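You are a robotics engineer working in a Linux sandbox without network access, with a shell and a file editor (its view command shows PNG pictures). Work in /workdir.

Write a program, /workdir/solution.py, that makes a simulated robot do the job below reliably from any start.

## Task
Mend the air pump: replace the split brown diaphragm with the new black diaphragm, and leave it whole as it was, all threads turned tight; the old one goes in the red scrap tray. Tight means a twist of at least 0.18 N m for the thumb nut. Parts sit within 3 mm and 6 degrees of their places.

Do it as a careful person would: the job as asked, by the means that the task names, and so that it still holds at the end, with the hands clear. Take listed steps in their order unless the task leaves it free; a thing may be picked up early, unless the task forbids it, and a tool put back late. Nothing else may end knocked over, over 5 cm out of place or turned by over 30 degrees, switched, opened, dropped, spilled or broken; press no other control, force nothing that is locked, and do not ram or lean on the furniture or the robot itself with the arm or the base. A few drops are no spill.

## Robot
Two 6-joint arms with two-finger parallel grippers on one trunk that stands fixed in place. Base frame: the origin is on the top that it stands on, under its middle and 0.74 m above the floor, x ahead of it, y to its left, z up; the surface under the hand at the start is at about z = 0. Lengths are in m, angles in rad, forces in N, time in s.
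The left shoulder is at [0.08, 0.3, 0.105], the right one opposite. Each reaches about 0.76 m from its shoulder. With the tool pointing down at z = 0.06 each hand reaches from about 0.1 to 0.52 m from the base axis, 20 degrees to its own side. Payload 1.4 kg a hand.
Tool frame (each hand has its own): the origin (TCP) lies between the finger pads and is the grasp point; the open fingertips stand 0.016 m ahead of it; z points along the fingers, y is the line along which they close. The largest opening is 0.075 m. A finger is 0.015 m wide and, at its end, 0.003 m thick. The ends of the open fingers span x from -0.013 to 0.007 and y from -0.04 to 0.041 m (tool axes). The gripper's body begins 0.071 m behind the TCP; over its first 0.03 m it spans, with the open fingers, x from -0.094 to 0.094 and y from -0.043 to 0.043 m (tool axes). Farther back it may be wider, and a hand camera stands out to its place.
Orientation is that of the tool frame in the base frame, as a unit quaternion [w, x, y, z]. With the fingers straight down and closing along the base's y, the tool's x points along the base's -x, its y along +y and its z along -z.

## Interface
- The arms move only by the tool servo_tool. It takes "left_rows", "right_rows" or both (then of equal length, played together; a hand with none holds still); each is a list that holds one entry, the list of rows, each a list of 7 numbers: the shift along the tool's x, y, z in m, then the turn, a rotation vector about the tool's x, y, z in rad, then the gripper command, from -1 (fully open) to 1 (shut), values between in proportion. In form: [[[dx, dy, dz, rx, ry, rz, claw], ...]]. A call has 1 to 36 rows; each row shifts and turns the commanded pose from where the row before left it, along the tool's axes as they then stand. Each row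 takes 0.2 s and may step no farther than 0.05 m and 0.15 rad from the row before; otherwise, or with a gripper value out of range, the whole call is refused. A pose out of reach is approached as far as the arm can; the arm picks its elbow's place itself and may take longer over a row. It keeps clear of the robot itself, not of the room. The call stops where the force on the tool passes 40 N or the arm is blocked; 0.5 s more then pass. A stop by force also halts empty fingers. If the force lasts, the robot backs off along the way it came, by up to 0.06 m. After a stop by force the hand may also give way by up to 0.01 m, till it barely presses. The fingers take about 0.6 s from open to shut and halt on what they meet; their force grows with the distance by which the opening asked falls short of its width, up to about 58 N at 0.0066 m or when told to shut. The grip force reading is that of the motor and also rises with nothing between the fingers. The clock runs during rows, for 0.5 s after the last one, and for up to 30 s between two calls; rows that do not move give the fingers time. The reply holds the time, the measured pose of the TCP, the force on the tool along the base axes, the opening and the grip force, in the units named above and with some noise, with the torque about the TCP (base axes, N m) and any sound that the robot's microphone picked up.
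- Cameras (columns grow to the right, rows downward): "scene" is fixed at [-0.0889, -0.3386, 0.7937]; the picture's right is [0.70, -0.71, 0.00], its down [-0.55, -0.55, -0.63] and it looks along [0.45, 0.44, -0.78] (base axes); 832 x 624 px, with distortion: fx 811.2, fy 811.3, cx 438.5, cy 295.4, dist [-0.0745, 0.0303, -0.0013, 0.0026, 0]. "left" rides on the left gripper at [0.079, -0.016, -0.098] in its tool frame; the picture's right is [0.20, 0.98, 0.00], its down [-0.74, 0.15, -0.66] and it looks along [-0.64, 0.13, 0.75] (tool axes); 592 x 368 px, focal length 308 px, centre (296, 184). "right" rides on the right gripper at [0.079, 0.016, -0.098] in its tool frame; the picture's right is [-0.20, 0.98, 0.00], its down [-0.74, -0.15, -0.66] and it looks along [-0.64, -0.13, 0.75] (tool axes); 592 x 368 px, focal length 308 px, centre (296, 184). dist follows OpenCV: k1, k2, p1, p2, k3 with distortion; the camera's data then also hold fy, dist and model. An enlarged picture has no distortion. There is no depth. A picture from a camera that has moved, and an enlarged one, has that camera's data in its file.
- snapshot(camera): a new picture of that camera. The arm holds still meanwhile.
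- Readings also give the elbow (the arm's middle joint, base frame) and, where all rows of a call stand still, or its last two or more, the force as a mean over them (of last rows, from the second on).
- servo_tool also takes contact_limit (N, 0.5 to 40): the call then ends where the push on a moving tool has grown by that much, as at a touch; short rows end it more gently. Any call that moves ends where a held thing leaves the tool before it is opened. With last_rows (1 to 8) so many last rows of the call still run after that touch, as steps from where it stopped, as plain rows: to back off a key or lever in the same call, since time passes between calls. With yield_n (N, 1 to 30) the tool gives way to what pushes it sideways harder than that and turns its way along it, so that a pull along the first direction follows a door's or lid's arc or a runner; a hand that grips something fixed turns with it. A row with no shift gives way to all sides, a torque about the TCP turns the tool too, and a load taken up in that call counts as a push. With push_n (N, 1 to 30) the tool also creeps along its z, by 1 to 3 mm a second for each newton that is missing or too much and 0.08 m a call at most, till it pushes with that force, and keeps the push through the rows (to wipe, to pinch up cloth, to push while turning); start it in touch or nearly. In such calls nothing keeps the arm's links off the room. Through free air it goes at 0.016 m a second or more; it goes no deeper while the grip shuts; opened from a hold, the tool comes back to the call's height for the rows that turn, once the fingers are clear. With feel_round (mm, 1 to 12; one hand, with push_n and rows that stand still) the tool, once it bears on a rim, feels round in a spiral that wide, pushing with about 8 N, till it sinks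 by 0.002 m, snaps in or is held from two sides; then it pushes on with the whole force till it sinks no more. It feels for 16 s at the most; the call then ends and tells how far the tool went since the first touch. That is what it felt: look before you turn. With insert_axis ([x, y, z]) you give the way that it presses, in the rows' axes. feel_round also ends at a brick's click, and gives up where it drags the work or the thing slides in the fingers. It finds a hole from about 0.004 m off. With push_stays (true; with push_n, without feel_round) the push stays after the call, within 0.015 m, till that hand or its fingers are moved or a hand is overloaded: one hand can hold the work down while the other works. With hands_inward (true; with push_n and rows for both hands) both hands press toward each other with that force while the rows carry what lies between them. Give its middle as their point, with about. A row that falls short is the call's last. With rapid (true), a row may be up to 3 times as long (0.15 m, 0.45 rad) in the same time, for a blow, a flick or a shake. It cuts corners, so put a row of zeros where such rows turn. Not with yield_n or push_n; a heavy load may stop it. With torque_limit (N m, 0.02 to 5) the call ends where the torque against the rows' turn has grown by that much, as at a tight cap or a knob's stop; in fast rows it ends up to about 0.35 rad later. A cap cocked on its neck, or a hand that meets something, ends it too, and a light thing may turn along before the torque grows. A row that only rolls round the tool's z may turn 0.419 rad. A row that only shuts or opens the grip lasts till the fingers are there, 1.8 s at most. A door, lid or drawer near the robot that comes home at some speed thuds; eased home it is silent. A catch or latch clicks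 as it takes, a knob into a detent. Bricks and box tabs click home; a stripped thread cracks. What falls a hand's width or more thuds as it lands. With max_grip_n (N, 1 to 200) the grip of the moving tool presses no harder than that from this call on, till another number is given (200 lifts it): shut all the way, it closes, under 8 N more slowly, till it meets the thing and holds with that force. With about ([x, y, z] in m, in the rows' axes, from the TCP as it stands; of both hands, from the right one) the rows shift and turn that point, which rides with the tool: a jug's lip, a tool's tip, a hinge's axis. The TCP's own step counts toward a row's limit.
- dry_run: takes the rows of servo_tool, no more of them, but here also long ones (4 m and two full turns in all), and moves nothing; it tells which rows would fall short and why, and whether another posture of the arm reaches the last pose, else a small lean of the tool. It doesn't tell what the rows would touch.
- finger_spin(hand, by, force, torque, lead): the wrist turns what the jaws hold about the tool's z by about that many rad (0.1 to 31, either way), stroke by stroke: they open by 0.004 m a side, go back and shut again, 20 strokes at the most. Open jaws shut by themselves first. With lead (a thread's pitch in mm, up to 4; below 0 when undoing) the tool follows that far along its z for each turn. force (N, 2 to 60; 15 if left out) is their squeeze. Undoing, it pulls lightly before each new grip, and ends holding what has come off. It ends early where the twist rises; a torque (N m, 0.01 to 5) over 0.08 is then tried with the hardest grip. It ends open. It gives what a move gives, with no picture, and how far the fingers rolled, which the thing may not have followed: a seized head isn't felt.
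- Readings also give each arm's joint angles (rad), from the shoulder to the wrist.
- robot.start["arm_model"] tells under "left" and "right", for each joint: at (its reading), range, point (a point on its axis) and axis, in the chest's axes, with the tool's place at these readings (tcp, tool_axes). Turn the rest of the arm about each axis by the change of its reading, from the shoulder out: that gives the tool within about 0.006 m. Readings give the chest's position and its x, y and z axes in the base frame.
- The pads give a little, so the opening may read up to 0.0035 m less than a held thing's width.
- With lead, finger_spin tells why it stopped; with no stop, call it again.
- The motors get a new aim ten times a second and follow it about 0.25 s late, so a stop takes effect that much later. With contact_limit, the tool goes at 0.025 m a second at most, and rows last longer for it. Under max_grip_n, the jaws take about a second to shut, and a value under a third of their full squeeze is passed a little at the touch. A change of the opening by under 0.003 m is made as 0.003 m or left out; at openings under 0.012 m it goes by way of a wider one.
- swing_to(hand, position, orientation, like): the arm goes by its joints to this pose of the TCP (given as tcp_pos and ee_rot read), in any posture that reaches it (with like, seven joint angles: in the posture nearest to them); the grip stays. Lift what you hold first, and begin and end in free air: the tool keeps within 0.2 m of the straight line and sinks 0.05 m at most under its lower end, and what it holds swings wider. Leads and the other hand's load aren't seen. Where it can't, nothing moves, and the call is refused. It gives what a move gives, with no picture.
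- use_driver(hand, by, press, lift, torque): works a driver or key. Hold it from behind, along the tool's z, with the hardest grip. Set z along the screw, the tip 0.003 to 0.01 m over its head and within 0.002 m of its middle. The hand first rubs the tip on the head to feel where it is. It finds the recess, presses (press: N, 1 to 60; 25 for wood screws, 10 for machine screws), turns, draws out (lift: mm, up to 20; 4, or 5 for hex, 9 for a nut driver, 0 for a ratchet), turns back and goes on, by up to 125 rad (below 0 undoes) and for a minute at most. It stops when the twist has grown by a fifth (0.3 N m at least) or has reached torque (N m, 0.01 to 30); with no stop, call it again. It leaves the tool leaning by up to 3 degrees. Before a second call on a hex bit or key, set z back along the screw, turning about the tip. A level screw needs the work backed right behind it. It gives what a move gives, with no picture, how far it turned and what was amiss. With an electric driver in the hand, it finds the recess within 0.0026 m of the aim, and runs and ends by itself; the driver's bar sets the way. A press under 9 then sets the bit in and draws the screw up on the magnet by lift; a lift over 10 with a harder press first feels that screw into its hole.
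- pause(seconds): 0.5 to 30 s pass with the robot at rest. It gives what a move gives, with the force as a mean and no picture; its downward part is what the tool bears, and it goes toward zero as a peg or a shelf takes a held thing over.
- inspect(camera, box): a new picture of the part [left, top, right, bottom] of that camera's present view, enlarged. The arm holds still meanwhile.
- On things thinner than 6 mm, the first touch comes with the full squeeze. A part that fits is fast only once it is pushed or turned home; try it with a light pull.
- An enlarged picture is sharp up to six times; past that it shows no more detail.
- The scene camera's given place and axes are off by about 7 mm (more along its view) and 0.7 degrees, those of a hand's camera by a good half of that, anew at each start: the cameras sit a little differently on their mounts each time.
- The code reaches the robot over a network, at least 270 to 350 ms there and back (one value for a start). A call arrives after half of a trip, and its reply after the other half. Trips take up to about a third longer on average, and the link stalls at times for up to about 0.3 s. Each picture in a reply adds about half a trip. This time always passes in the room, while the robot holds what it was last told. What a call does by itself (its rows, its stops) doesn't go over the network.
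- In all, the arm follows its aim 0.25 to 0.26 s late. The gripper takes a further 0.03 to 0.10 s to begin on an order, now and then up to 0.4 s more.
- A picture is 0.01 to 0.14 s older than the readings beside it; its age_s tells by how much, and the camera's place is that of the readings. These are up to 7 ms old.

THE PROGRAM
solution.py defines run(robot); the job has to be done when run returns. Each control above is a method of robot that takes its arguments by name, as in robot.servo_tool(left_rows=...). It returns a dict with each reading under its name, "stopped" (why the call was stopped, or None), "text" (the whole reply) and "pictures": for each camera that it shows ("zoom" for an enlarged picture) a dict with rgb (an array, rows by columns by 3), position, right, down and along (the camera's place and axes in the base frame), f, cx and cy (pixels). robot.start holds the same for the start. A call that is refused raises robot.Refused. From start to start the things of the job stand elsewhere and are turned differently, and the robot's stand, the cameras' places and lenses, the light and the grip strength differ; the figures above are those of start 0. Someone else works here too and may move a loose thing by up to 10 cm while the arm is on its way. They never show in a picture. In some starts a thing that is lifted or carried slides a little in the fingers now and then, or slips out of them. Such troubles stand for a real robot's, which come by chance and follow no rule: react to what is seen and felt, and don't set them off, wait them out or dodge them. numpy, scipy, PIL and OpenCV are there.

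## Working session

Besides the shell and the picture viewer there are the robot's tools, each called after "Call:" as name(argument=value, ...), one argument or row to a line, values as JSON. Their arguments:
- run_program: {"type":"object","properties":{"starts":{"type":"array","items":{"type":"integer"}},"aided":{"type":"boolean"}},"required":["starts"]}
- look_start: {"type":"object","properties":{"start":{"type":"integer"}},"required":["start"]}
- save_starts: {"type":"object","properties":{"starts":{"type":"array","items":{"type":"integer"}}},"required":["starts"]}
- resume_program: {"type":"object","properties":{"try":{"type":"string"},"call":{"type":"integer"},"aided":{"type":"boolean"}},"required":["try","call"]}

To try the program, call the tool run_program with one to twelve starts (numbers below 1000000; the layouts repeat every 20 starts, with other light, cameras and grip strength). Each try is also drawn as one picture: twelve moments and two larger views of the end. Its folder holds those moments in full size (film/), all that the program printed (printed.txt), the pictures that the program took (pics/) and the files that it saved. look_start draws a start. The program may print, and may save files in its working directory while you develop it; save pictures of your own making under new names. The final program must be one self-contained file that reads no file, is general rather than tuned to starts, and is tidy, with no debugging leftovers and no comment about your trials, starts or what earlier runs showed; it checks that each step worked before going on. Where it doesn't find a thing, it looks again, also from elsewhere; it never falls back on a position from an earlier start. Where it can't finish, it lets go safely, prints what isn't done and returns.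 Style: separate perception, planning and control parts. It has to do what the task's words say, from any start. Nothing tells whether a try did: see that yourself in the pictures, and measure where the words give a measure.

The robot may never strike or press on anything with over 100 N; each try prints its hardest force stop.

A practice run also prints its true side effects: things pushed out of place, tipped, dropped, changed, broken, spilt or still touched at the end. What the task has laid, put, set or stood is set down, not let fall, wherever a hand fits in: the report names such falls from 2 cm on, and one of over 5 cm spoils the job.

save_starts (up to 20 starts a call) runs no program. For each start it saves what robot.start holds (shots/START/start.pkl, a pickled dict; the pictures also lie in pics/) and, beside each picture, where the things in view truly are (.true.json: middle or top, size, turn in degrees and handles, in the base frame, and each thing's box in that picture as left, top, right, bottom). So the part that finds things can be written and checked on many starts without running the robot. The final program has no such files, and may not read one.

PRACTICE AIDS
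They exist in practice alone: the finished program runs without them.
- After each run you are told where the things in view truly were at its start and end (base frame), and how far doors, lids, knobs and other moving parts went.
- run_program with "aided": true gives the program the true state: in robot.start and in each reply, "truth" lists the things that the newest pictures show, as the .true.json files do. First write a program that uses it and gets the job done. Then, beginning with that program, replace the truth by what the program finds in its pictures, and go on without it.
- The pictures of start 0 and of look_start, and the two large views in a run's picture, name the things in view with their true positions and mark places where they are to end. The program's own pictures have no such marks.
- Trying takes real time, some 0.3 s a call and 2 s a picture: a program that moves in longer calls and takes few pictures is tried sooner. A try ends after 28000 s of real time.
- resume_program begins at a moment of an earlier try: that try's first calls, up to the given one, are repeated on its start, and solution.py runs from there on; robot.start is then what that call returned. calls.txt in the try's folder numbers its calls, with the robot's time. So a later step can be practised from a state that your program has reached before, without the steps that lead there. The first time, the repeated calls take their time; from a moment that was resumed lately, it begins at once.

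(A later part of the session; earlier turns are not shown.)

```bash
cd /workdir; cat src/47_two.py src/50_hand.py src/55_station.py
```

```text
# ======================================================================================
# Planning: turning a nut, and holding the pump down while the other hand pulls
# ======================================================================================

@dataclass
class Strokes:
    """A grasp on a nut, and the headings between which the hand can turn it."""
    cost: float
    arm: Arm
    grasp: np.ndarray
    low: float
    high: float

    def tool(self, pose, heading):
        return flat(*pose[:3, 3], heading) @ inv(self.grasp)

    def heading(self, tool):
        middle = (self.low + self.high) / 2
        return middle + wrap(yaw_of(tool @ self.grasp) - middle)


def plan_strokes(arms, nut, bench, obstacles, current):
    seat, plans = bench.pump.pose @ nut.seat, []
    for arm, lean in product(arms, np.array([0, 4, 8, 12, 17, 22]) * DEG):
        body, grasp = gripper(arm.side, int((nut.kind.width + PLAY) / MM)), grasp_of(nut.kind, lean)

        def serves(heading):
            tool = flat(*seat[:3, 3], heading) @ inv(grasp)
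            return min(arm.room(tool), arm.room(raised(tool, 0.025))) > 0 and headroom(body, tool, obstacles) > -1 * MM

        headings = arm.azimuth(seat[:3, 3]) + np.arange(-100, 101, 10) * DEG
        run = max((list(run) for good, run in groupby(headings, serves) if good), key=len, default=[])
        if len(run) > 8:
            cost = lean / (10 * DEG) + (21 - len(run)) / 4 + 0.4 * (arm is not current)
            plans.append(Strokes(cost, arm, grasp, run[0], run[-1]))
    if not plans:
        raise Trouble(f"no hand can turn the {nut.name}")
    return min(plans, key=lambda plan: plan.cost)


PRESS_SPOTS = (12, 0, 22), (12, -13, 22), (12, 13, 22), (37, 0, 34), (-33, -18, 22), (-33, 18, 22)
PUMP_WEIGHT = 5.0


@dataclass
class Hold:
    """Shut fingertips on the chassis at a spot, given in the pump's frame."""
    arm: Arm
    spot: np.ndarray
    tool: np.ndarray

    @property
    def cost(self):
        return self.press_for(16) / 4 + np.arccos(-self.tool[2, 2]) / (30 * DEG)

    @cached_property
    def solid(self):
        return Solid(placed(gripper(self.arm.side, 0).shapes, self.tool), 0.012)

    def press_for(self, pull):
        """The force that keeps the chassis from tipping over any of its edges under a pull at the boss."""
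        edges = np.array([(1, 0, 78), (-1, 0, 78), (0, 1, 28), (0, -1, 28)])
        boss, spot = (edges[:, 2] - edges[:, :2] @ xy for xy in ((-12, 0), self.spot[:2] / MM))
        return ((pull * boss - PUMP_WEIGHT * edges[:, 2]) / spot).max()


def holds(arm, pump, obstacles):
    body, tips = gripper(arm.side, 0), np.array([(x, y, 16) for x in (-4.5, 5.5) for y in (-3, 3)]) * MM
    for spot, turn, lean, roll in product(np.array(PRESS_SPOTS) * MM, range(-60, 61, 20), (30, 42, 54, 66),
                                          (-105, -70, -35, 0, 35, 70, 105)):
        point = apply(pump, spot)
        R = pointing_down(ZERO, arm.azimuth(point) + turn * DEG, lean * DEG)[:3, :3] @ rot(UP * roll * DEG)
        corners = tips @ R.T
        tool = frame(R, point - np.r_[corners[:, :2].mean(0), corners[:, 2].min()])
        if apply(tool, body.points)[:, 2].min() > 0.02 and min(arm.room(tool), arm.room(raised(tool, 0.05))) > 0.05:
            if headroom(body, raised(tool, 4 * MM), obstacles) > 2.5 * MM:
                yield Hold(arm, spot, tool)


def pulls(arm, bench, obstacles):
    """The grasps on the old diaphragm; those with which it cannot go straight to the tray cost more."""
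    part, tray = bench.old, tray_goal(bench, bench.old)
    body = gripper(arm.side, int((part.kind.width + PLAY) / MM))
    for lean in 0, 10, -10, 20, -20, 30:
        grasp = grasp_of(part.kind, lean * DEG)
        detour = choose(arm, part, grasp, tray.options, tray.rise, bench.board, obstacles) is None
        for spun in spins(part, bench.pose_of(part)):
            tool = spun @ inv(grasp)
            if min(arm.room(tool), arm.room(raised(tool, 0.05))) > 0.03 and headroom(body, tool, obstacles) > 0:
                yield Transfer(awkwardness(arm, tool, bench.board) + 1.5 * detour, arm, grasp, Reach(0, spun, tool))


def plan_pulls(arms, bench):
    """Pairs of a hold on the chassis and a grasp on the old diaphragm that leave each other room, the best first."""
    part, pairs, ranked = bench.old, [], []
    for puller, holder in (arms, arms[::-1]):
        grasps = list(pulls(puller, bench, surroundings(bench, arms, part)))
        if grasps:
            pairs += product(holds(holder, bench.pump.pose, surroundings(bench, arms)), grasps)
    for hold, pull in sorted(pairs, key=lambda pair: pair[0].cost + pair[1].cost):
        cost, body = hold.cost + pull.cost, gripper(pull.arm.side, int((part.kind.width + PLAY) / MM))
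        while ranked and ranked[0][0] < cost:
            yield ranked.pop(0)[1:]
        if norm(apply(hold.tool, (-0.03, 0, -0.09)) - apply(pull.pick.tool, (-0.03, 0, -0.09))) > 0.11:
            room = AMPLE
            for dz in (0, 0.02, 0.04):
                room = min(room, headroom(body, raised(pull.pick.tool, dz), [hold.solid])) if room > 4 * MM else room
            if room > 4 * MM:
                ranked = sorted(ranked + [(cost + max(0, 0.014 - room) / (4 * MM), hold, pull)], key=lambda entry: entry[0])
    yield from (entry[1:] for entry in ranked)


# ======================================================================================
# Control: one hand
# ======================================================================================

class Hand(Arm):
    """Moves one hand by true poses, and looks with its camera."""

    def __init__(self, robot, side):
        super().__init__(side, robot.start)
        self.robot, self.reply = robot, robot.start
        self.claw, self.aim, self.heard = -1.0, None, ""
        self.given_mount, self.looks = inv(self.read) @ View(robot.start["pictures"][side]).given, 1
        self.mount, self.calibrated, self.grey = self.given_mount.copy(), False, np.float32([4.9, 0, 0])
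        self.load, self.grasp, self.first_grasp, self.partner = None, None, None, None

    def reading(self, name):
        return np.array(self.reply[f"{self.side}_{name}"])

    @property
    def read(self):
        w, x, y, z = self.reading("ee_rot")
        return frame(Rotation.from_quat([x, y, z, w]).as_matrix(), self.reading("tcp_pos"))

    @property
    def pose(self):
        return self.error.true(self.read)

    @property
    def gap(self):
        return float(self.reading("finger_gap"))

    @property
    def empty(self):
        return gripper(self.side, int(self.gap / MM))

    @property
    def body(self):
        return Solid(self.empty.shapes + placed(self.load.shapes, self.grasp)) if self.load else self.empty

    @property
    def clouds(self):
        """Points round each piece of the gripper, in the tool's frame."""
        return [edge_points([shape], 0.02) for shape in self.empty.shapes]

    def mask(self, view, tool, margin):
        """The pixels of this hand's view that the two grippers cover."""
        other = self.partner.pose
        return finger_mask(view, tool, self.gap, margin) | view.mask(apply(other, cloud) for cloud in self.partner.clouds)

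    def picture(self):
        view = View(self.robot.snapshot(camera=self.side)["pictures"][self.side])
        view.gap = self.gap
        self.looks += 1
        scatter = difference(self.given_mount, inv(self.read) @ view.given)
        self.given_mount = nudged(self.given_mount, np.clip(scatter, -0.002, 0.002) / min(self.looks, 20))
        return view

    def look(self, board):
        """A picture whose pose is taken from the grid where that shows; the arm's model learns from it."""
        view = self.picture()
        read = view.given @ inv(self.given_mount)
        tool = self.error.true(read)
        view.pose = tool @ self.mount
        view.covered = self.mask(view, tool, 3)
        lever = np.eye(6)
        lever[:3, 3:] = np.cross(np.eye(3), view.eye - tool[:3, 3]).T
        doubt = lever @ (self.error.doubt(read) + np.diag([1.5 * MM] * 3 + [0.008] * 3) ** 2) @ lever.T
        covariance = register(view, board, doubt, inv(self.mount)[:3, 3])
        if covariance is not None and not self.calibrated:
            self.calibrated = count_squares(view, board)
        if covariance is not None and self.calibrated and self.aim is None:
            self.error.learn(read, view.pose @ inv(self.mount), inv(lever) @ covariance @ inv(lever).T)
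        view.tool = view.pose @ inv(self.mount)
        view.balance(board, self.grey)
        self.grey = view.grey
        if self.load:
            self.load.pose = view.tool @ self.grasp
        return view

    def close_up(self, view, points):
        """An enlarged picture of what lies round these points, posed like the view just taken."""
        uv = view.project(points)
        half = np.clip(0.65 * (np.ptp(uv, axis=0) / view.size).max(), 0.12, 0.5) * view.size
        middle = np.clip((uv.min(0) + uv.max(0)) / 2, half, view.size - half)
        box = [int(value) for value in np.r_[middle - half, middle + half]]
        zoom = View(self.robot.inspect(camera=self.side, box=box)["pictures"]["zoom"])
        zoom.pose, zoom.grey = view.pose @ inv(view.given) @ zoom.given, view.grey
        zoom.covered = self.mask(zoom, view.tool, int(2 * zoom.f / view.f))
        return zoom

    def rows(self, reads, start=None, limits=(0.045, 0.14)):
        """Rows through poses as they read."""
        rows, here = [], self.read if start is None else start
        for read in reads:
            for pose in between(here, read, *limits):
                step = inv(here) @ pose
                rows.append([float(value) for value in (*step[:3, 3], *rotvec(step[:3, :3]), self.claw)])
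                here = pose
        return rows

    def rows_along(self, legs, start=None):
        """Rows through legs of true poses, with a halt between the legs."""
        here, rows = self.read if start is None else start, []
        for leg in legs:
            reads = [self.error.read(pose) for pose in leg]
            rows += self.still(bool(rows)) + self.rows(reads, here)
            here = reads[-1]
        return rows

    def still(self, count=1):
        return [[0.0] * 6 + [float(self.claw)]] * count

    def send(self, rows, **options):
        """Plays rows; returns why they were stopped, if they were."""
        for first in range(0, len(rows), 36):
            self.reply = self.robot.servo_tool(**{f"{self.side}_rows": [rows[first:first + 36]]}, **options)
            self.heard += " ".join(line for line in self.reply["text"].splitlines() if "heard" in line)
            if self.load and (self.gap < 6 * MM or "left the tool" in (self.reply["stopped"] or "")):
                raise Lost(self.load, f"has slipped out of the {self.side} hand")
            if self.reply["stopped"]:
                return self.reply["stopped"]
        return None

    def follow(self, legs, tolerance=5 * MM):
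        """Goes along legs of poses, corrects what is left beyond the tolerance and makes sure of being there."""
        target = legs[-1][-1]
        for _ in range(4):
            stopped = self.send(self.rows_along(legs))
            off = difference(self.pose, target)
            left = max(norm(off[:3]), 0.05 * norm(off[3:]))
            if stopped or left > 0.025:
                raise Trouble(f"the {self.side} hand was held up ({stopped or 'it fell short'})")
            if left < tolerance:
                return
            legs = [between(self.pose, target, 0.01, 0.1)]
        if left > tolerance + 3 * MM:
            raise Trouble(f"the {self.side} hand does not get to its place")

    def move(self, target, tolerance=5 * MM, step=0.012):
        self.follow([between(self.pose, target, step, 0.1)], tolerance)

    def sink(self, depth, step=4 * MM):
        """Goes straight down, whether or not something stops the hand on the way."""
        self.send(self.rows_along([between(self.pose, raised(self.pose, -depth), step, 0.1)]))

    def turn(self, pivot, angle, rise=0.0, **options):
        """Turns about the vertical through a point in one quick stroke; returns why that was stopped, if it was."""
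        start, shares = self.pose, np.linspace(0, 1, int(abs(angle) / (17 * DEG)) + 2)[1:]
        reads = [self.error.read(raised(about(pivot, UP * angle * share) @ start, rise * share)) for share in shares]
        return self.send(self.rows(reads, limits=(0.1, 0.4)), rapid=True, **options)

    def exert(self, force=ZERO, point=ZERO, at=None):
        """Loads the joints so that the tool, held where it is or at a read pose, exerts this force at a point."""
        aim = self.kinematics.loaded(self.read if at is None else at, force, point)
        start, self.aim = self.read if self.aim is None else self.aim, aim
        return self.send(self.rows([aim], start, (8 * MM, 0.05)) + self.still(2))

    def relax(self):
        if self.aim is not None:
            self.exert()
            self.aim = None

    def open(self, gap):
        self.claw, self.load = 1 - 2 * min(gap, OPEN) / OPEN, None
        self.send(self.still())

    def shut(self, force):
        self.claw = 1.0
        self.send(self.still(), max_grip_n=force)


# ======================================================================================
# Control: getting the hands about, and keeping track of the things
# ======================================================================================

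class Station:
    """The two hands and the scene camera at the bench."""

    def __init__(self, robot):
        self.robot, self.bench, self.scene_pose, self.current = robot, Bench(), None, None
        self.hands = left, right = Hand(robot, "left"), Hand(robot, "right")
        left.partner, right.partner = right, left

    def obstacles(self, *left_out):
        held = [hand.load for hand in self.hands if hand.load]
        return surroundings(self.bench, self.hands, *left_out, *held)

    def travel(self, hand, goal, tolerance=8 * MM):
        obstacles = self.obstacles() + [Solid(placed(hand.partner.body.shapes, hand.partner.pose), 0.015)]
        hand.follow(route(hand, hand.body, hand.pose, goal, obstacles), tolerance)

    def rest(self, hand):
        pose = rest_pose(hand, self.bench.board)
        if norm(difference(hand.pose, pose)[:3]) > 0.04:
            self.travel(hand, pose, 0.02)

    def rest_both(self):
        for hand in sorted(self.hands, key=lambda hand: hand is not self.current):
            self.rest(hand)

    def use(self, hand):
        """Gives a hand the bench to itself."""
        self.rest(hand.partner)
        self.current = hand
        if not hand.calibrated:
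            self.calibrate(hand)

    def nearest_hand(self, point):
        return min(self.hands, key=lambda hand: norm(hand.base - point) - 0.1 * (hand is self.current) + 0.3 * bool(hand.load))

    def calibrate(self, hand):
        """Learns how the hand's camera sits, and where the hand is among the squares of the grid."""
        for tool in corner_vantages(hand, self.bench.board):
            self.travel(hand, tool, 0.02)
            views = []
            for gap in (20 * MM, 45 * MM, OPEN):
                hand.open(gap)
                views.append(hand.picture())
            mount, support = fit_mount(views, hand.given_mount)
            if support > 0.4:
                hand.mount = mount
                hand.look(self.bench.board)
                if hand.calibrated:
                    return
        raise Trouble(f"the {hand.side} hand's camera does not make out the board")

    def overview(self):
        """A picture from the scene camera; the first one tells where the board lies."""
        view = View(self.robot.snapshot(camera="scene")["pictures"]["scene"])
        view.covered = view.mask(cloud for hand in self.hands for cloud in hand.limbs(hand.read) + [
            apply(hand.read, 1.15 * cloud) for cloud in hand.clouds])
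        if self.bench.board is None:
            seen, support = find_board(view)
            if support < 0.3:
                raise Trouble("the board is not to be seen")
            self.bench.lay(flat(*seen[:2, 3], 0, yaw_of(seen)))
            self.scene_pose = self.bench.board @ inv(seen) @ view.pose
        view.pose, board = self.scene_pose, self.bench.board
        register(view, board, np.diag([6 * MM] * 3 + [0.008] * 3) ** 2, apply(inv(view.pose), board[:3, 3]))
        view.balance(board, np.float32([4.9, 0, 0]))
        self.scene_pose = view.pose
        return view

    def lookouts(self, point):
        """Views for a search round a point, from ever more places."""
        yield self.overview()
        self.rest_both()
        yield self.overview()
        spots = [apply(self.bench.board, [x, y, 0]) for x in (-0.26, -0.09, 0.09, 0.26) for y in (-0.15, 0.05)]
        for spot in [point * [1, 1, 0]] + sorted(spots, key=lambda spot: norm(spot - point)):
            hand = self.nearest_hand(spot)
            self.use(hand)
            for tool in vantages(hand, spot, self.bench.board, self.obstacles()):
                self.travel(hand, tool)
                yield hand.look(self.bench.board)

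    def find_lost(self):
        """Looks for the parts whose places are not known, till all are found."""
        bench = self.bench
        lost = [part for part in bench.parts[::-1] if part.lost]
        for view in self.lookouts(lost[0].pose[:3, 3]) if lost else ():
            for part in lost:
                sighting = search([view], part, bench)
                if sighting:
                    part.place(sighting.pose)
                    part.examined = False
            lost = [part for part in lost if part.lost]
            if not lost:
                return
        if lost:
            raise Trouble(f"the {lost[0].name} cannot be found")

    def views(self, hand, points=None):
        view = hand.look(self.bench.board)
        return [view] if points is None else [view, hand.close_up(view, points)]

    def confirm(self, views, part):
        """Measures a loose part, or the pump, which should be where it was last seen."""
        sighting = best_of([Sighting(judges_of(views, part, self.bench), part.pose)])
        if sighting is None or not part.examined:
            sighting = best_of([sighting, search(views[:1], part, self.bench)])
        if sighting is None:
            raise Lost(part)
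        self.update(part, sighting)

    def update(self, part, sighting):
        before = part.pose
        part.place(sighting.pose)
        part.examined |= bool(part.period)
        if norm(part.pose[:3, 3] - before[:3, 3]) > 0.012 or abs(tilt_of(part.pose) - tilt_of(before)) > 0.3:
            part.examined = False
            raise Trouble(f"the {part.name} has moved")

    def measure(self, views, part):
        """Measures a part where it lies, or where it sits on the pump."""
        bench = self.bench
        if part.sits is None:
            return self.confirm(views, part)
        self.confirm(views, bench.pump)
        sighting = sight_seated(views, part, bench)
        if sighting is None:
            raise Lost(part)
        part.sits = inv(bench.pump.pose) @ sighting.pose

    def visit(self, part):
        """Takes a hand over a part and measures it."""
        point = self.bench.pose_of(part)[:3, 3]
        hand = self.nearest_hand(point)
        self.use(hand)
        self.travel(hand, vantages(hand, point, self.bench.board, self.obstacles())[0])
        self.measure(self.views(hand), part)
        return hand

    def examine(self, part):
        """Tells how a small round part lies, from close-ups from two sides."""
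        hand, close_ups = self.nearest_hand(part.pose[:3, 3]), []
        self.use(hand)
        for tool in vantages(hand, part.pose[:3, 3], self.bench.board, self.obstacles(), 0.08):
            self.travel(hand, tool)
            view = hand.look(self.bench.board)
            sighting = search([view], part, self.bench)
            if sighting is None:
                raise Lost(part)
            part.place(sighting.pose)
            close_ups.insert(0, hand.close_up(view, apply(part.pose, edge_points(part.shapes))))
        sighting = search(close_ups, part, self.bench)
        if sighting is None:
            raise Trouble(f"it does not show how the {part.name} lies")
        part.place(sighting.pose)
        part.examined = True
```

```bash
cd /workdir; cat src/57_skills.py
```

```text
# ======================================================================================
# Control: taking, setting down and fitting parts
# ======================================================================================

SLACK = 4 * MM  # how far above its place a part may be let go


class Handling(Station):

    def holder(self, part):
        return next((hand for hand in self.hands if hand.load is part), None)

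    def approach(self, hand, part, tool):
        """Brings the open fingers round a part, from above and by sight, to about this pose."""
        bench, gap = self.bench, min(part.kind.width + PLAY, OPEN)
        anchor = bench.pose_of(part)

        def aim():
            pose = bench.pose_of(part)
            if part.period:
                return pose @ inv(anchor) @ tool
            return flat(*(apply(pose, part.kind.pinch) - apply(anchor, part.kind.pinch))) @ tool

        if abs(hand.gap - gap) > 3 * MM:
            hand.open(gap)
        self.travel(hand, raised(tool, 0.05 if hand.room(raised(tool, 0.05)) > 0 else 0.03))
        for height, tolerance in ((0.022, 2 * MM), (0, 1.5 * MM)):
            self.measure(self.views(hand), part)
            hand.move(raised(aim(), height), tolerance)
        self.measure(self.views(hand), part)
        if norm(difference(hand.pose, aim())[:3]) > 1.5 * MM:
            hand.move(aim(), 1.5 * MM)

    def grip(self, hand, part, force):
        hand.shut(force)
        if not 0.3 * part.kind.width < hand.gap < part.kind.width + 4 * MM:
            raise Trouble(f"the fingers have not got hold of the {part.name}")

    def take(self, hand, part, pose):
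        """From now on the gripped part, which is at this pose, goes with the hand."""
        hand.load, hand.grasp = part, inv(hand.pose) @ pose
        hand.grasp[1, 3] -= apply(hand.grasp, part.kind.pinch)[1]
        hand.first_grasp = hand.grasp
        part.pose, part.sits = pose, None

    def check_hold(self, hand, points=None):
        """Sees how the load sits in the fingers, and returns the views."""
        part = hand.load
        own = apply(hand.pose @ hand.grasp, edge_points(part.shapes))
        views = self.views(hand, None if points is None else np.r_[own, points])
        tool = views[0].tool
        steady, slipped = (sight_held(views, part, tool, hand.first_grasp, hand.gap, slip) for slip in (False, True))
        if slipped.good and slipped.found > 1.25 * steady.found:
            hand.grasp = hand.first_grasp = inv(tool) @ slipped.pose @ hand.first_grasp
        elif steady.good:
            hand.grasp = inv(tool) @ steady.pose @ hand.first_grasp
        part.pose = tool @ hand.grasp
        return views

    def pick(self, part, plan):
        hand, bench = plan.arm, self.bench
        self.use(hand)
        spin = inv(bench.pose_of(part)) @ plan.pick.pose
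        self.approach(hand, part, plan.pick.tool)
        pose, rise = bench.pose_of(part) @ spin, 0.03 if part.sits is None else max(0.03, part.kind.rise)
        self.grip(hand, part, part.kind.grip)
        hand.look(bench.board)
        self.take(hand, part, pose)
        hand.move(raised(hand.pose, rise), step=6 * MM)
        self.check_hold(hand)

    def set_down(self, hand, reach, rise):
        """Lowers the load till it stands, lets go and sees where it has come to lie."""
        part = hand.load
        self.travel(hand, raised(reach.tool, rise))
        view = self.check_hold(hand)[0]
        self.check_neighbours(view, part, reach.pose)
        tool = reach.pose @ inv(hand.grasp)
        if hand.room(tool) < -0.03 or headroom(hand.empty, raised(tool, SLACK), self.obstacles()) < -2 * MM:
            raise Trouble(f"the {part.name} has shifted in the fingers")
        hand.move(raised(tool, 6 * MM), 2 * MM)
        hand.sink(hand.pose[2, 3] - tool[2, 3] + 1.5 * MM)
        hand.open(part.kind.width + PLAY)
        part.place(reach.pose)
        part.examined = is_upright(reach.pose)
        hand.move(raised(tool, 0.03))
        if is_upright(reach.pose):
            self.confirm(self.views(hand), part)

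    def check_neighbours(self, view, part, pose):
        """Makes sure that the tray is under a part that goes into it, and that any other place is still bare."""
        if self.bench.level(pose[:3, 3]) > BOARD_TOP:
            return self.confirm([view], self.bench.tray)
        patch = apply(pose, 1.2 * part.kind.footprint)
        for other in self.bench.parts:
            if other is not part and other.sits is None and covers(view, other, patch, self.bench):
                sighting = search([view], other, self.bench)
                if sighting and norm(sighting.pose[:3, 3] - pose[:3, 3]) < 0.1:
                    self.update(other, sighting)

    def stand_up(self, part):
        """Turns a tilted round part toward upright, and moves it to where that can go on."""
        parkings = {hand: parking_goal(self.bench, part, [hand]) for hand in self.hands}
        self.bring(part, lambda hand, grasp: righting_goal(parkings[hand], part, hand, grasp))

    def plan(self, part, goal_for):
        return plan_transfer(self.hands, part, goal_for, self.bench, self.obstacles(part), self.current)

    def reach_for(self, hand, goal):
        best = partial(choose, hand, hand.load, hand.grasp, goal.options, goal.rise, self.bench.board, self.obstacles())
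        return best() or best(SLACK)

    def bring(self, part, goal_for):
        """Takes a part, if it is not yet held, and sets it down at a goal."""
        if not self.holder(part):
            plan = self.plan(part, goal_for)
            if plan is None:
                raise Trouble(f"no hand can move the {part.name}")
            self.pick(part, plan)
        hand = self.holder(part)
        goal = goal_for(hand, hand.grasp)
        reach = self.reach_for(hand, goal)
        if reach is None:
            raise Trouble(f"the {hand.side} hand has no place for the {part.name}")
        self.set_down(hand, reach, goal.rise)

    def park(self, part, shared=False):
        goals = {hand: parking_goal(self.bench, part, self.hands if shared else [hand]) for hand in self.hands}
        self.bring(part, lambda hand, grasp: goals[hand] if part.period else righting_goal(goals[hand], part, hand, grasp))

    def fetch(self, part, goal_of):
        """Gets a part into a hand that can take it to a goal, by way of the other hand if need be."""
        for _ in range(12):
            hand, goal = self.holder(part), goal_of(self.bench, part)
            if hand:
                reach = self.reach_for(hand, goal)
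                if reach:
                    return hand, reach, goal.rise
                self.park(part, shared=True)
            elif part.sits is None and not part.period and not part.examined:
                self.examine(part)
            elif not part.period and not is_upright(self.bench.pose_of(part)):
                self.stand_up(part)
            elif plan := self.plan(part, lambda hand, grasp: goal):
                self.pick(part, plan)
            else:
                self.park(part, shared=True)
        raise Trouble(f"no hand can bring the {part.name} to its place")

    def line_up(self, hand, part, reach):
        """Holds the load just over its pins, and measures both; returns its seat in the pump's frame."""
        bench = self.bench
        seat = inv(bench.pump.pose) @ reach.pose
        for height in np.unique([max(part.kind.rise, part.kind.entry + 0.02), part.kind.entry + 0.012])[::-1]:
            tool = raised(bench.pump.pose @ seat, height) @ inv(hand.grasp)
            if height > part.kind.entry + 0.015:
                self.travel(hand, tool if hand.room(tool) > 0 else raised(reach.tool, part.kind.rise), 2 * MM)
            else:
                hand.move(tool, 1.5 * MM, 6 * MM)
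            pins = apply(bench.pump.pose @ seat, part.kind.footprint + UP * part.kind.entry)
            views = self.check_hold(hand, pins)
            self.confirm(views, bench.pump)
            if part.kind is NUT:
                part.seat = sight_stud(views, part, bench)
                seat[:2, 3] = part.seat[:2, 3]
        return seat

    def engage(self, hand, part, reach):
        """Sets the load on its pins, trying again beside the spot till it is seen to sink onto them."""
        seat, entry, pressed, touched = self.line_up(hand, part, reach), part.kind.entry, 0.0, False
        for _ in range(10):
            goal = self.bench.pump.pose @ seat
            off = difference(goal, part.pose)
            if off[2] < entry - 2 * MM and norm(off[:2]) < 2.5 * MM:
                return goal
            astray = norm(off[:2]) + abs(off[5]) * part.kind.footprint[:, 0].max() * 0.5 * bool(part.period)
            over = off[2] < entry + 5 * MM
            depth = entry - 4.5 * MM if over and (astray < 2 * MM or touched) else entry + 2.5 * MM
            top = max(entry + 5 * MM, off[2]) + pressed
            legs = [] if over and astray < 0.6 * MM and not touched else [[raised(goal, top) @ inv(hand.grasp)]]
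            last = legs[0][0] if legs else hand.pose
            legs.append(between(last, raised(last, depth + pressed - (top if legs else off[2])), 1.2 * MM, 0.1))
            hand.send(hand.rows_along(legs))
            touched = depth < entry
            self.check_hold(hand) if touched and off[2] < entry + 1 * MM else hand.look(self.bench.board)
            pressed = max(0.0, part.pose[2, 3] - goal[2, 3] - depth) if touched else 0.0
        hand.move(raised(hand.pose, 0.015))
        raise Trouble(f"the {part.name} does not go onto its pins")

    def let_go(self, hand, part):
        """Leaves the load on the pump."""
        hand.open(part.kind.width + PLAY)
        part.sits = part.seat
        hand.move(raised(hand.pose, 0.03))
        self.measure(self.views(hand, apply(self.bench.pose_of(part), edge_points(part.shapes))), part)
```

```bash
cd /workdir; cat src/60_job.py; cat dev/80_dev.py dev/full.py build.sh
```

```text
# ======================================================================================
# Control: the job
# ======================================================================================

PITCH = 1 * MM
THREAD = 6 * MM  # how far a nut goes up before it is free
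TIGHT = 0.18


def lift_of(part):
    """How far above its seat a part sits."""
    return part.sits[2, 3] - part.seat[2, 3]


def is_seated(part):
    if part.sits is None:
        return False
    off = difference(part.seat, part.sits)
    return np.abs(off[:3]).max() < 3 * MM and tilt_of(part.sits) < 10 * DEG and (not part.period or abs(off[5]) < 4 * DEG)


class Job(Handling):

    def __init__(self, robot):
        super().__init__(robot)
        self.undone, self.troubled = {}, False

    def steps(self):
        bench = self.bench
        return ([("find the pump, the tray and the new diaphragm", self.survey)]
                + [(f"take off the {nut.name}", partial(self.take_off_nut, nut)) for nut in bench.nuts]
                + [("take off the cover", self.take_off_cover),
                   ("take out the lever", partial(self.set_aside, bench.lever)),
                   ("pull off the old diaphragm and put it in the scrap tray", self.scrap_old),
                   ("push on the new diaphragm", self.fit_new),
                   ("put back the lever", partial(self.put_back, bench.lever)),
                   ("put back the cover", partial(self.put_back, bench.cover))]
                + [(f"screw on and tighten the {nut.name}", partial(self.fit_nut, nut)) for nut in bench.nuts]
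                + [("check the pump", self.inspect)])

    def survey(self):
        if self.bench.board is None:
            self.overview()
        self.rest_both()
        self.find_lost()
        if not self.bench.new.examined:
            self.examine(self.bench.new)
        self.visit(self.bench.pump)

    def set_aside(self, part):
        """Sees to it that a part is off the pump and lies in a free place."""
        if self.holder(part) or part.sits is not None:
            return self.park(part)
        if not part.period and not part.examined:
            self.examine(part)
        if parking_cost(self.bench, part, part.pose, ground_plan(self.bench, part)) == np.inf:
            self.park(part) if part.period or is_upright(part.pose) else self.stand_up(part)

    def strokes(self, nut, clockwise):
        """Stands the open fingers round the nut, ready for a stroke, over and over; yields the hand and its plan."""
        bench = self.bench
        plan = plan_strokes(self.hands, nut, bench, self.obstacles(nut), self.current)
        hand, start = plan.arm, plan.high if clockwise else plan.low
        self.use(hand)
        if norm(apply(hand.pose @ plan.grasp, ZERO) - bench.pose_of(nut)[:3, 3]) > 0.01:
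            tools = [plan.tool(bench.pose_of(nut), heading) for heading in np.linspace(plan.low, plan.high, 9)]
            self.approach(hand, nut, min(tools, key=lambda tool: awkwardness(hand, tool, bench.board)))
        else:
            hand.move(plan.tool(bench.pose_of(nut), np.clip(plan.heading(hand.pose), plan.low, plan.high)))
        while True:
            hand.turn(bench.pose_of(nut)[:3, 3], start - plan.heading(hand.pose))
            hand.move(plan.tool(bench.pose_of(nut), start), 2 * MM)
            self.measure(self.views(hand), nut)
            tool = plan.tool(bench.pose_of(nut), start)
            if norm(difference(hand.pose, tool)[:3]) > 1.2 * MM:
                hand.move(tool, 1.5 * MM)
            yield hand, plan
            hand.open(nut.kind.width + PLAY)

    def unscrew(self, nut):
        stiff = nut not in self.undone
        for hand, plan in islice(self.strokes(nut, clockwise=False), 45):
            pivot, span = self.bench.pose_of(nut)[:3, 3], plan.high - plan.low
            self.grip(hand, nut, 58 if stiff else nut.kind.grip)
            if stiff:
                self.twist(hand, pivot, np.arange(1, 6) * 8 * DEG)
                span -= 40 * DEG
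            stiff = bool(hand.turn(pivot, span, PITCH * span / (2 * np.pi), torque_limit=0.2))
            self.undone[nut] = self.undone.get(nut, 0.0) + PITCH * span / (2 * np.pi) * (not stiff)
            if self.undone[nut] > THREAD + 0.1 * MM and lift_of(nut) > THREAD - 2 * MM:
                if self.lift_nut(hand, nut):
                    return
        raise Trouble(f"the {nut.name} does not come off")

    def lift_nut(self, hand, nut):
        """Draws the nut off its stud, unless the pump comes up with it."""
        bench, start, sits = self.bench, hand.pose, nut.sits
        position = (bench.pump.pose @ nut.seat)[:3, 3] + UP * THREAD
        self.take(hand, nut, flat(*position, yaw_of(start) + np.pi))
        hand.move(raised(start, 9 * MM), step=3 * MM)
        view = self.check_hold(hand)[0]
        if pump_stays_down(view, bench, nut, 9 * MM):
            hand.move(raised(start, 0.018))
            return True
        hand.move(start, step=3 * MM)
        hand.load, nut.sits = None, sits
        return False

    def twist(self, hand, pivot, angles, enough=np.inf):
        """Turns the gripped nut slowly while pressing the pump down; returns the greatest twist that was felt."""
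        start, point, felt = hand.read, apply(inv(hand.pose), pivot), 0.0
        hand.exert(-11 * UP, point, start)
        for angle in angles:
            hand.exert(-11 * UP, point, about(apply(start, point), UP * angle) @ start)
            felt = max(felt, -np.sign(angle) * hand.reading("wrist_torque")[2])
            if felt > enough:
                break
        hand.relax()
        return felt

    def take_off_nut(self, nut):
        if nut.sits is not None:
            self.unscrew(nut)
        self.set_aside(nut)

    def take_off_cover(self):
        """With the cover off it shows which end of the pump is which."""
        bench = self.bench
        self.set_aside(bench.cover)
        hand = self.nearest_hand(bench.pump.pose[:3, 3])
        self.use(hand)
        self.travel(hand, vantages(hand, bench.pump.pose[:3, 3], bench.board, self.obstacles())[0])
        judges = judges_of(self.views(hand), bench.pump, bench)
        same, other = (Sighting(judges, bench.pump.pose @ flat(yaw=yaw)) for yaw in (0, np.pi))
        if best_of([same, other]) is other:
            bench.turn_round()
        self.measure([judges[0].view], bench.lever)

    def fits_both(self, hold, pull):
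        """Asks the robot whether the two arms get to these poses, one after the other, without meeting."""
        ways = []
        for hand, tool in ((hold.arm, hold.tool), (pull.arm, pull.pick.tool)):
            swing = hand.swing(hand.pose, raised(tool, 0.05))
            poses = [swing[int(k)] for k in np.linspace(0, len(swing) - 1, 9)[1:]] + between(swing[-1], tool, 0.02, 1)
            ways.append(hand.rows([hand.error.read(pose) for pose in poses], limits=(1, 3)))
        rows = {f"{hold.arm.side}_rows": [ways[0] + hold.arm.still(len(ways[1]))],
                f"{pull.arm.side}_rows": [pull.arm.still(len(ways[0])) + ways[1]]}
        return "short" not in self.robot.dry_run(**rows)["text"]

    def hold_down(self, hold):
        hand, pump = hold.arm, self.bench.pump
        relation = inv(pump.pose) @ hold.tool
        hand.shut(10)
        self.travel(hand, raised(hold.tool, 0.05))
        for height in (0.018, 5 * MM):
            views = self.views(hand)
            if Likeness(views[0], pump, [])(pump.pose)[1] > 0.4:
                self.confirm(views, pump)
            hand.move(raised(pump.pose @ relation, height), 2 * MM)
        hand.look(self.bench.board)
        hand.move(raised(pump.pose @ relation, 3 * MM), 1.5 * MM)
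        hand.sink(5 * MM, 2 * MM)
        hand.exert(-5 * UP, UP * FINGERTIP)

    def pull_off(self):
        """One hand holds the chassis down while the other pulls the diaphragm off its boss."""
        bench, old = self.bench, self.bench.old
        for hand in self.hands:
            if not hand.calibrated:
                self.use(hand)
                self.travel(hand, vantages(hand, look_spot(hand, bench.pump), bench.board, self.obstacles())[0])
                hand.look(bench.board)
        self.rest_both()
        for hand in self.hands:
            hand.open(old.kind.width + PLAY)
        hold, pull = next((pair for pair in islice(plan_pulls(self.hands, bench), 80) if self.fits_both(*pair)), (None, None))
        if hold is None:
            raise Trouble("the two hands find no room at the pump")
        holder, puller = hold.arm, pull.arm
        spin, before = inv(bench.pose_of(old)) @ pull.pick.pose, bench.pump.pose
        self.hold_down(hold)
        self.current = puller
        self.approach(puller, old, bench.pump.pose @ inv(before) @ pull.pick.tool)
        self.grip(puller, old, 45)
        pose, start, held = bench.pose_of(old) @ spin, puller.read, holder.read
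        puller.heard = holder.heard = ""
        for force in range(6, 27, 2):
            holder.exert(-np.clip(hold.press_for(force) + 5, 10, 28) * UP, UP * FINGERTIP, held)
            puller.exert(force * UP, UP * 10 * MM, start)
            rise, popped = puller.read[2, 3] - start[2, 3], "pop" in puller.heard + holder.heard
            if popped or rise > 8 * MM:
                break
        old.pose = puller.pose @ inv(puller.error.true(start)) @ pose
        if not (popped or rise > 8 * MM and pump_stays_down(puller.look(bench.board), bench, old, rise)):
            puller.exert(at=start)
            raise Trouble("the old diaphragm does not come off")
        self.take(puller, old, old.pose)
        puller.relax()
        holder.relax()
        puller.move(raised(puller.error.true(start), 0.045))
        self.rest(puller)
        holder.move(raised(holder.pose, 0.03))
        self.rest(holder)
        holder.open(OPEN)

    def scrap_old(self):
        bench, old = self.bench, self.bench.old
        if old.sits is not None:
            self.pull_off()
        if self.holder(old) or not lies_in_tray(bench, old):
            self.set_down(*self.fetch(old, tray_goal))
        if not lies_in_tray(bench, old):
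            raise Trouble("the old diaphragm is not in the tray")

    def push_home(self, hand, part):
        """Presses on the diaphragm, ever harder, till it snaps on."""
        start, hand.heard = hand.read, ""
        point = apply(inv(hand.pose), part.pose[:3, 3])
        for force in range(8, 31, 3):
            hand.exert(-force * UP, point, start)
            if "snap" in hand.heard or start[2, 3] - hand.read[2, 3] > 7 * MM:
                break
        hand.relax()

    def fit_new(self):
        new = self.bench.new
        if not is_seated(new):
            hand, reach, _ = self.fetch(new, seat_goal)
            self.engage(hand, new, reach)
            hand.shut(50)
            self.push_home(hand, new)
            self.let_go(hand, new)
        if not is_seated(new):
            raise Trouble("the new diaphragm is not home on its boss")

    def put_back(self, part):
        if not is_seated(part):
            hand, reach, _ = self.fetch(part, seat_goal)
            goal = self.engage(hand, part, reach)
            hand.sink(part.pose[2, 3] - goal[2, 3] + 2 * MM, 2 * MM)
            self.let_go(hand, part)
        if not is_seated(part):
            raise Trouble(f"the {part.name} does not sit in its place")

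    def start_nut(self, nut):
        hand, reach, _ = self.fetch(nut, seat_goal)
        self.engage(hand, nut, reach)
        hand.open(nut.kind.width + PLAY)
        nut.sits = raised(nut.seat, THREAD)

    def fit_nut(self, nut):
        bench, idle, snug = self.bench, [], False
        if nut.sits is None:
            self.start_nut(nut)
        for hand, plan in islice(self.strokes(nut, clockwise=True), 45):
            pivot, span = bench.pose_of(nut)[:3, 3], plan.high - plan.low
            if snug and lift_of(nut) < 2.2 * MM:
                self.grip(hand, nut, 58)
                friction = np.median(idle) if idle else 0.06
                twist = self.twist(hand, pivot, -np.arange(2, 22) * 3 * DEG, friction + TIGHT + 0.1) - friction
                if twist > TIGHT + 0.05:
                    hand.open(nut.kind.width + PLAY)
                    return hand.move(raised(hand.pose, 0.025))
                snug = twist > 0.08
            else:
                self.grip(hand, nut, nut.kind.grip)
                snug = bool(hand.turn(pivot, -span, -PITCH * span / (2 * np.pi), torque_limit=0.15))
                idle += [hand.reading("wrist_torque")[2]] * (not snug and lift_of(nut) > 2.2 * MM)
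        raise Trouble(f"the {nut.name} does not get tight")

    def inspect(self):
        for part in (*self.bench.nuts, self.bench.cover):
            self.visit(part)
            if not is_seated(part):
                raise Trouble(f"the {part.name} does not sit in its place")

    def make_safe(self):
        """After trouble: takes all force off the work, lets go of what cannot be carried and lifts the hands clear."""
        for hand in self.hands:
            hand.relax()
        for hand in sorted(self.hands, key=lambda hand: hand is not self.current):
            if hand.claw == 1 and not hand.load and hand.gap > 6 * MM:
                hand.open(hand.gap + PLAY)
            clear = lifted(hand, hand.body, hand.pose, CRUISE)
            if clear is not None and clear[2, 3] > hand.pose[2, 3] + 5 * MM:
                hand.send(hand.rows_along([between(hand.pose, clear, 0.01, 0.1)]))
        self.troubled = False

    def give_up_on(self, part):
        """Forgets where a part is."""
        if self.holder(part):
            self.holder(part).load = None
        part.pose, part.sits, part.lost = self.bench.pose_of(part), None, True

    def attempt(self, *actions):
        """Whether the actions have worked, within some tries."""
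        for _ in range(8):
            try:
                if self.troubled:
                    self.make_safe()
                for action in actions:
                    action()
                return True
            except (Trouble, self.robot.Refused) as trouble:
                print(f"Trouble: {trouble}.")
                self.troubled = True
                if isinstance(trouble, Lost):
                    self.give_up_on(trouble.part)
        return False

    def park_loads(self):
        for hand in self.hands:
            if hand.load:
                self.park(hand.load)

    def lower_loads(self):
        """Sets down whatever is still held, right where the hand is."""
        for hand in self.hands:
            if hand.load:
                down = between(hand.pose, raised(hand.pose, -apply(hand.pose, hand.body.points)[:, 2].min()), 4 * MM, 1)
                hand.send(hand.rows_along([down]), contact_limit=5)
                hand.open(OPEN)
                self.make_safe()

    def finish(self):
        if not self.attempt(self.park_loads):
            self.attempt(self.lower_loads)
        if self.bench.board is not None:
            self.attempt(self.rest_both)


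def run(robot):
    job = Job(robot)
    steps = job.steps()
    while steps and job.attempt(job.find_lost, steps[0][1]):
        steps.pop(0)
    job.finish()
    print(f"Not done: {'; '.join(name for name, _ in steps)}." if steps else "The pump is mended.")


# ---------------------------------------------------------------- dev only
import copyreg, pickle, time, os, sys, traceback
np.set_printoptions(precision=2, suppress=True, linewidth=200)
SC=np.array([1e3,1e3,1e3,57.3,57.3,57.3])
def pad(): print('.'+' '*2500+'.')
def ypr(T): return np.round(Rotation.from_matrix(T[:3,:3]@np.diag([-1.,1,-1])).as_euler('ZYX',degrees=True),1)
def ps(T): return f"({T[0,3]*1e3:.1f},{T[1,3]*1e3:.1f},{T[2,3]*1e3:.1f}) y{yaw_of(T)/DEG:.1f} t{tilt_of(T)/DEG:.1f}"
class G: n=0; t=0; depth=0; truth=None; events=[]; t0=time.time(); out=open('trace.txt','w'); last=None
def say(*a): print(f"{G.n:4d} {'  '*G.depth}"+' '.join(str(x) for x in a),file=G.out,flush=True)
def extra(r): return [l[:260] for l in r['text'].split('\n') if not l.startswith(('left_','right_','time','chest','left joints','right joints'))]
class Counting:
    def __init__(s,robot): s.__dict__.update(robot=robot,start=robot.start,Refused=robot.Refused)
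    def __getattr__(s,k):
        f=getattr(s.robot,k)
        def g(*a,**kw):
            G.n+=1; r=f(*a,**kw); G.last=r
            if k=='servo_tool':
                side='left' if 'left_rows' in kw else 'right'; x=extra(r)
                say(f"> {side[0]} {len(kw[side+'_rows'][0])}r",*[f'{a}={b}' for a,b in kw.items() if 'rows' not in a],np.round(np.array(r[side+'_tcp_pos'])*1e3,1),'F',np.array(r[side+'_ft_force']),'Mz',r[side+'_wrist_torque'][2],'gap',round(r[side+'_finger_gap']*1e3,1),r['stopped'] or '',x or '')
            elif k=='dry_run': say('> dry',r['text'][:110])
            if r.get('truth'): G.truth=r['truth']
            return r
        return g
def desc(x):
    if isinstance(x,Part): return x.name
    if isinstance(x,Hand): return x.side
    if isinstance(x,np.ndarray) and x.shape==(4,4): return ps(x)
    if isinstance(x,Sighting): return f"L{x.likeness:.2f} S{x.support:.2f} n{x.found:.0f} v{x.shown:.2f} {'' if x.good else 'BAD '}{ps(x.pose)}"
    if isinstance(x,(bool,float,int,str,type(None),np.floating,np.bool_)): return str(x)[:8]
    if isinstance(x,Reach): return f'reach c{x.cost:.1f} {ps(x.pose)} tool{ypr(x.tool)}'
    if isinstance(x,Transfer): return f'transfer {x.arm.side} c{x.cost:.1f} {desc(x.pick)}'
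    if isinstance(x,Strokes): return f'strokes {x.arm.side} c{x.cost:.1f} {x.low/DEG:.0f}..{x.high/DEG:.0f} lean{np.arccos(-x.grasp[2,2])/DEG:.0f}'
    if isinstance(x,Hold): return f'hold {x.arm.side} {x.spot*1e3} {ypr(x.tool)}'
    return ''
def trace(owner,name,enter=True):
    f=globals()[name] if owner is None else getattr(owner,name)
    def g(*a,**k):
        args=' '.join(d for d in map(desc,a) if d); t=time.process_time()
        if enter: say(name,args)
        G.depth+=1
        try: r=f(*a,**k)
        finally: G.depth-=1
        if not enter or desc(r) not in('','None'): say('=' if enter else name,'' if enter else args,'->',desc(r),f'[{time.process_time()-t:.1f}s]' if time.process_time()-t>1 else '')
        return r
    globals().__setitem__(name,g) if owner is None else setattr(owner,name,g)
for n in 'calibrate find_lost visit examine approach pick set_down stand_up park fetch line_up engage let_go unscrew lift_nut twist hold_down pull_off push_home start_nut make_safe'.split():
    trace(next(c for c in (Station,Handling,Job) if n in c.__dict__),n)
for n in 'search plan_strokes plan_transfer pump_stays_down count_squares'.split(): trace(None,n,False)
trace(Handling,'reach_for',False); trace(Job,'fits_both',False)
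def tag(v): v.n=G.n; return v
def vmeta(v): return dict(n=v.n,f=v.f,centre=v.centre,given=v.given,pose=v.pose,grey=v.grey,registered=v.registered,covered=cv2.imencode('.png',v.covered)[1],tool=getattr(v,'tool',None))
def snap(bench): return dict(board=bench.board,parts=[dict(pose=p.pose,sits=p.sits,seat=p.seat,lost=p.lost,examined=p.examined) for p in bench.parts])
def record(kind,views,part,bench,**more):
    with open('events.pkl','ab') as f: pickle.dump(dict(kind=kind,views=[vmeta(v) for v in views],part=part.name,bench=bench and snap(bench),truth=G.truth,**more),f)
_look,_close,_over,_confirm,_search,_seated,_held,_mount=Hand.look,Hand.close_up,Station.overview,Station.confirm,search,sight_seated,sight_held,fit_mount
def look(h,board):
    before=h.pose; v=tag(_look(h,board)); say('look',h.side,'' if v.registered else 'UNREG',np.round(v.tool[:3,3]*1e3,1),ypr(v.tool),'innov',np.round(difference(before,v.tool)*SC,1),'grey',v.grey); return v
def overview(s): v=tag(_over(s)); say('overview',v.registered,ps(s.bench.board),v.grey); return v
def confirm(s,views,part):
    record('confirm',views,part,s.bench); x=Sighting(judges_of(views,part,s.bench),part.pose); say('confirm',part.name,desc(x),'d',np.round(difference(part.pose,x.pose)*SC,1)[[0,1,5]]); return _confirm(s,views,part)
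def search(views,part,bench): record('search',views,part,bench); return _search(views,part,bench)
def sight_seated(views,part,bench):
    record('seated',views,part,bench); r=_seated(views,part,bench)
    say('seated',part.name,*([f"L{r.likeness:.2f} S{r.support:.2f} n{r.found:.0f}",np.round(difference(part.seat,inv(bench.pump.pose)@r.pose)*SC,1)] if r else ['NONE']))
    return r
def sight_held(views,part,tool,grasp,gap,slipped):
    if not slipped: record('held',views,part,None,tool=tool,grasp=grasp,gap=gap)
    r=_held(views,part,tool,grasp,gap,slipped); d=np.round(difference(np.eye(4),inv(tool)@r.pose)*SC,1)[[0,1,2,4]]; t=f"L{r.likeness:.2f} S{r.support:.2f} n{r.found:.0f}{'' if r.good else ' BAD'} {d}"
    if slipped: say('held',part.name,f'gap{gap*1e3:.1f}',np.round(grasp[:3,3]*1e3,1),G.steady,'| slip',t)
    G.steady=t; return r
_stud=sight_stud
def sight_stud(views,nut,bench):
    record('stud',views,nut,bench); r=_stud(views,nut,bench); say('stud',r[:3,3]*1e3,'same' if r is nut.seat else ''); return r
def fit_mount(views,given): r=_mount(views,given); say('mount',r[0][:3,3]*1e3,given[:3,3]*1e3,round(r[1],2)); return r
Hand.look,Hand.close_up,Station.overview,Station.confirm=look,(lambda h,v,p: tag(_close(h,v,p))),overview,confirm
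class P(pickle.Pickler):
    def persistent_id(s,o):
        if isinstance(o,type) and globals().get(o.__name__) is o and o.__module__==P.__module__: return o.__name__
        if isinstance(o,Kind): return next(k for k,v in globals().items() if v is o)
    def reducer_override(s,o):
        if type(o).__module__==P.__module__ and not isinstance(o,type) and hasattr(o,'__dict__'): return copyreg._reconstructor,(type(o),object,None),o.__dict__
        return NotImplemented
def checkpoint(job,k):
    robot=job.robot; job.robot=None
    for h in job.hands: h.robot=None; h.reply={a:b for a,b in h.reply.items() if a!='pictures'}
    P(open(f'step{k}.ck','wb')).dump((G.n,job)); job.robot=robot
    for h in job.hands: h.robot=robot
def main(robot,resume=None,stop=99,hook=None):
    robot=Counting(robot); k=0
    try:
        if resume:
            G.n,job=load(resume); job.robot=robot; k=int(resume.split('step')[1][:-3])+('runs/039' in resume)
            for h in job.hands: h.robot=robot
        else: job=Job(robot)
        steps=job.steps()
        job.__dict__.setdefault('troubled',False)
        if hook: hook(job)
        while k<min(len(steps),stop):
            checkpoint(job,k); say('=== STEP',k,steps[k][0],f'real {time.time()-G.t0:.0f}s cpu {time.process_time():.0f}s')
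            if not job.attempt(job.find_lost,steps[k][1]): say('GAVE UP'); print('GAVE UP at',k); break
            k+=1
        job.finish(); say('=== END',k,f'real {time.time()-G.t0:.0f}s cpu {time.process_time():.0f}s')
    except Exception: say('CRASH',traceback.format_exc()); print('CRASH')
    pad()
_print=print
def print(*a,**k):
    if 'file' not in k and a and str(a[0]).startswith('Trouble'): say('!!!',*a)
    _print(*a,**k)
def load(path):
    class U(pickle.Unpickler):
        def persistent_load(s,n): return globals()[n]
    return U(open(path,'rb')).load()
def run(robot): main(robot)
#!/bin/bash
# ./build.sh            -> final solution.py from src/
# ./build.sh dev/x.py.. -> src + dev extras
cd /workdir
if [ $# -eq 0 ]; then cat src/*.py > solution.py; else cat src/*.py dev/80_dev.py "$@" > solution.py; fi
python3 -c "import ast;ast.parse(open('solution.py').read())" && wc -l solution.py
```

```bash
cd /workdir; cat st.sh tr.sh; cat ev.py | head -70; grep -H "slipped out" runs/0{39,40}_start*/trace.txt | cut -c1-150
```

```text
#!/bin/bash
# st.sh RUN : step/trouble summary of all starts in a run
for d in /workdir/runs/${1}*; do echo "## $(basename $d) $(grep '=== STEP' $d/trace.txt | awk '{printf "%s:%s ",$4,$1}')"; grep -E '!!!|CRASH|GAVE UP|=== END|Error|Refused' $d/trace.txt | sed 's/  */ /g; s/!!! Trouble: //' | uniq -f1 -c | sed 's/^ *1 / /; s/^ *\([0-9]*\)  / x\1 /' | cut -c1-${W:-130} | head -${N:-12}; done
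#!/bin/bash
# tr.sh run-prefix [from-call [to-call]] : trace without servo lines unless V=1
d=$(ls -d /workdir/runs/${1}* | tail -1); echo $d
awk -v a=${2:-0} -v b=${3:-99999} '($1+0>=a && $1+0<=b) || $1!~/^[0-9]/' $d/trace.txt | { if [ -z "$V" ]; then grep -v '^ *[0-9]* *> '; else cat; fi; } | { if [ -z "$L" ]; then grep -v '^ *[0-9]* *look [lr][a-z]*  '; else cat; fi; } | sed 's/\([^ ]\)  */\1 /g; s/\[ /[/g; s/ \]/]/g' | cut -c1-${W:-170}
import os; os.environ['OMP_NUM_THREADS']='1'
import glob,pickle,json,sys,time
_cwd=os.getcwd(); os.makedirs('/tmp/ev',exist_ok=True); os.chdir('/tmp/ev')
exec(open('/workdir/off.py').read()); os.chdir(_cwd)
search,sight_seated,sight_held=_search,_seated,_held
class Run:
    def __init__(s,prefix):
        s.dir=sorted(glob.glob(f'/workdir/runs/{prefix}*'))[-1]; s.events=[]
        with open(s.dir+'/events.pkl','rb') as f:
            while True:
                try: s.events.append(pickle.load(f))
                except EOFError: break
        s.pics=[]
        for j in sorted(glob.glob(s.dir+'/pics/*.json')):
            if j.endswith('true.json'): continue
            d=json.load(open(j)); s.pics.append((j[:-4]+'png',d))
        s.key=np.array([np.r_[d['position'],np.array(d['along'])*.1,d['f']*1e-4] for _,d in s.pics])
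        s.calls=[l.split()[-1] for l in open(s.dir+'/calls.txt')]
    def file(s,m):
        k=np.r_[m['given'][:3,3],m['given'][:3,2]*.1,m['f']*1e-4]; d=norm(s.key-k,axis=1); c=np.nonzero(d<d.min()+2e-6)[0]
        if len(c)>1:
            idx=sum(x in('snapshot','inspect') for x in s.calls[:m['n']])+2; c=[c[np.abs(c-idx).argmin()]]
        return s.pics[c[0]]
    def view(s,m):
        f,d=s.file(m); d=dict(d,rgb=cv2.imread(f)[:,:,::-1]); v=View(d); v.pose=m['pose'].copy(); v.grey=m['grey']; v.registered=m['registered']; v.covered=cv2.imdecode(m['covered'],0); v.tool=m['tool']; v.n=m['n']; v.file=f; return v
    def bench(s,e):
        b=Bench(); b.lay(e['bench']['board'])
        for p,d in zip(b.parts,e['bench']['parts']): p.__dict__.update(d)
        return b
    def get(s,n,kind=None,part=None):
        e=next(e for e in s.events if e['views'][-1]['n']>=n and kind in(None,e['kind']) and (part is None or part in e['part'])); return s.open(e)
    def open(s,e):
        b=s.bench(e) if e['bench'] else Bench(); return [s.view(m) for m in e['views']],next(p for p in b.parts if p.name==e['part']),b,e
def label(im,t): cv2.putText(im,t,(4,16),0,.55,(0,0,0),3); cv2.putText(im,t,(4,16),0,.55,(255,255,255),1); return im
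def gim(a,sc=1): return cv2.resize(cv2.cvtColor(np.clip(a*255,0,255).astype(np.uint8),cv2.COLOR_GRAY2BGR),None,fx=sc,fy=sc)
TN={'new diaphragm':'new black diaphragm','old diaphragm':'split brown diaphragm','cover':'air pump cover','lever':'magnet arm','pump':'air pump chassis','scrap tray':'red scrap tray'}
def crop(im,c,h=100):
    x,y=np.array(c).astype(int); x=np.clip(x,-h,im.shape[1]+h); y=np.clip(y,-h,im.shape[0]+h); im=cv2.copyMakeBorder(im,h*3,h*3,h*3,h*3,0); return im[y+2*h:y+4*h,x+2*h:x+4*h].copy()
runs/039_start4/trace.txt: 487 !!! Trouble: the cover has slipped out of the right hand.
runs/040_start22/trace.txt: 370 !!! Trouble: the lever has slipped out of the left hand.
runs/040_start25/trace.txt: 137 !!! Trouble: the thumb nut 1 has slipped out of the left hand.
```

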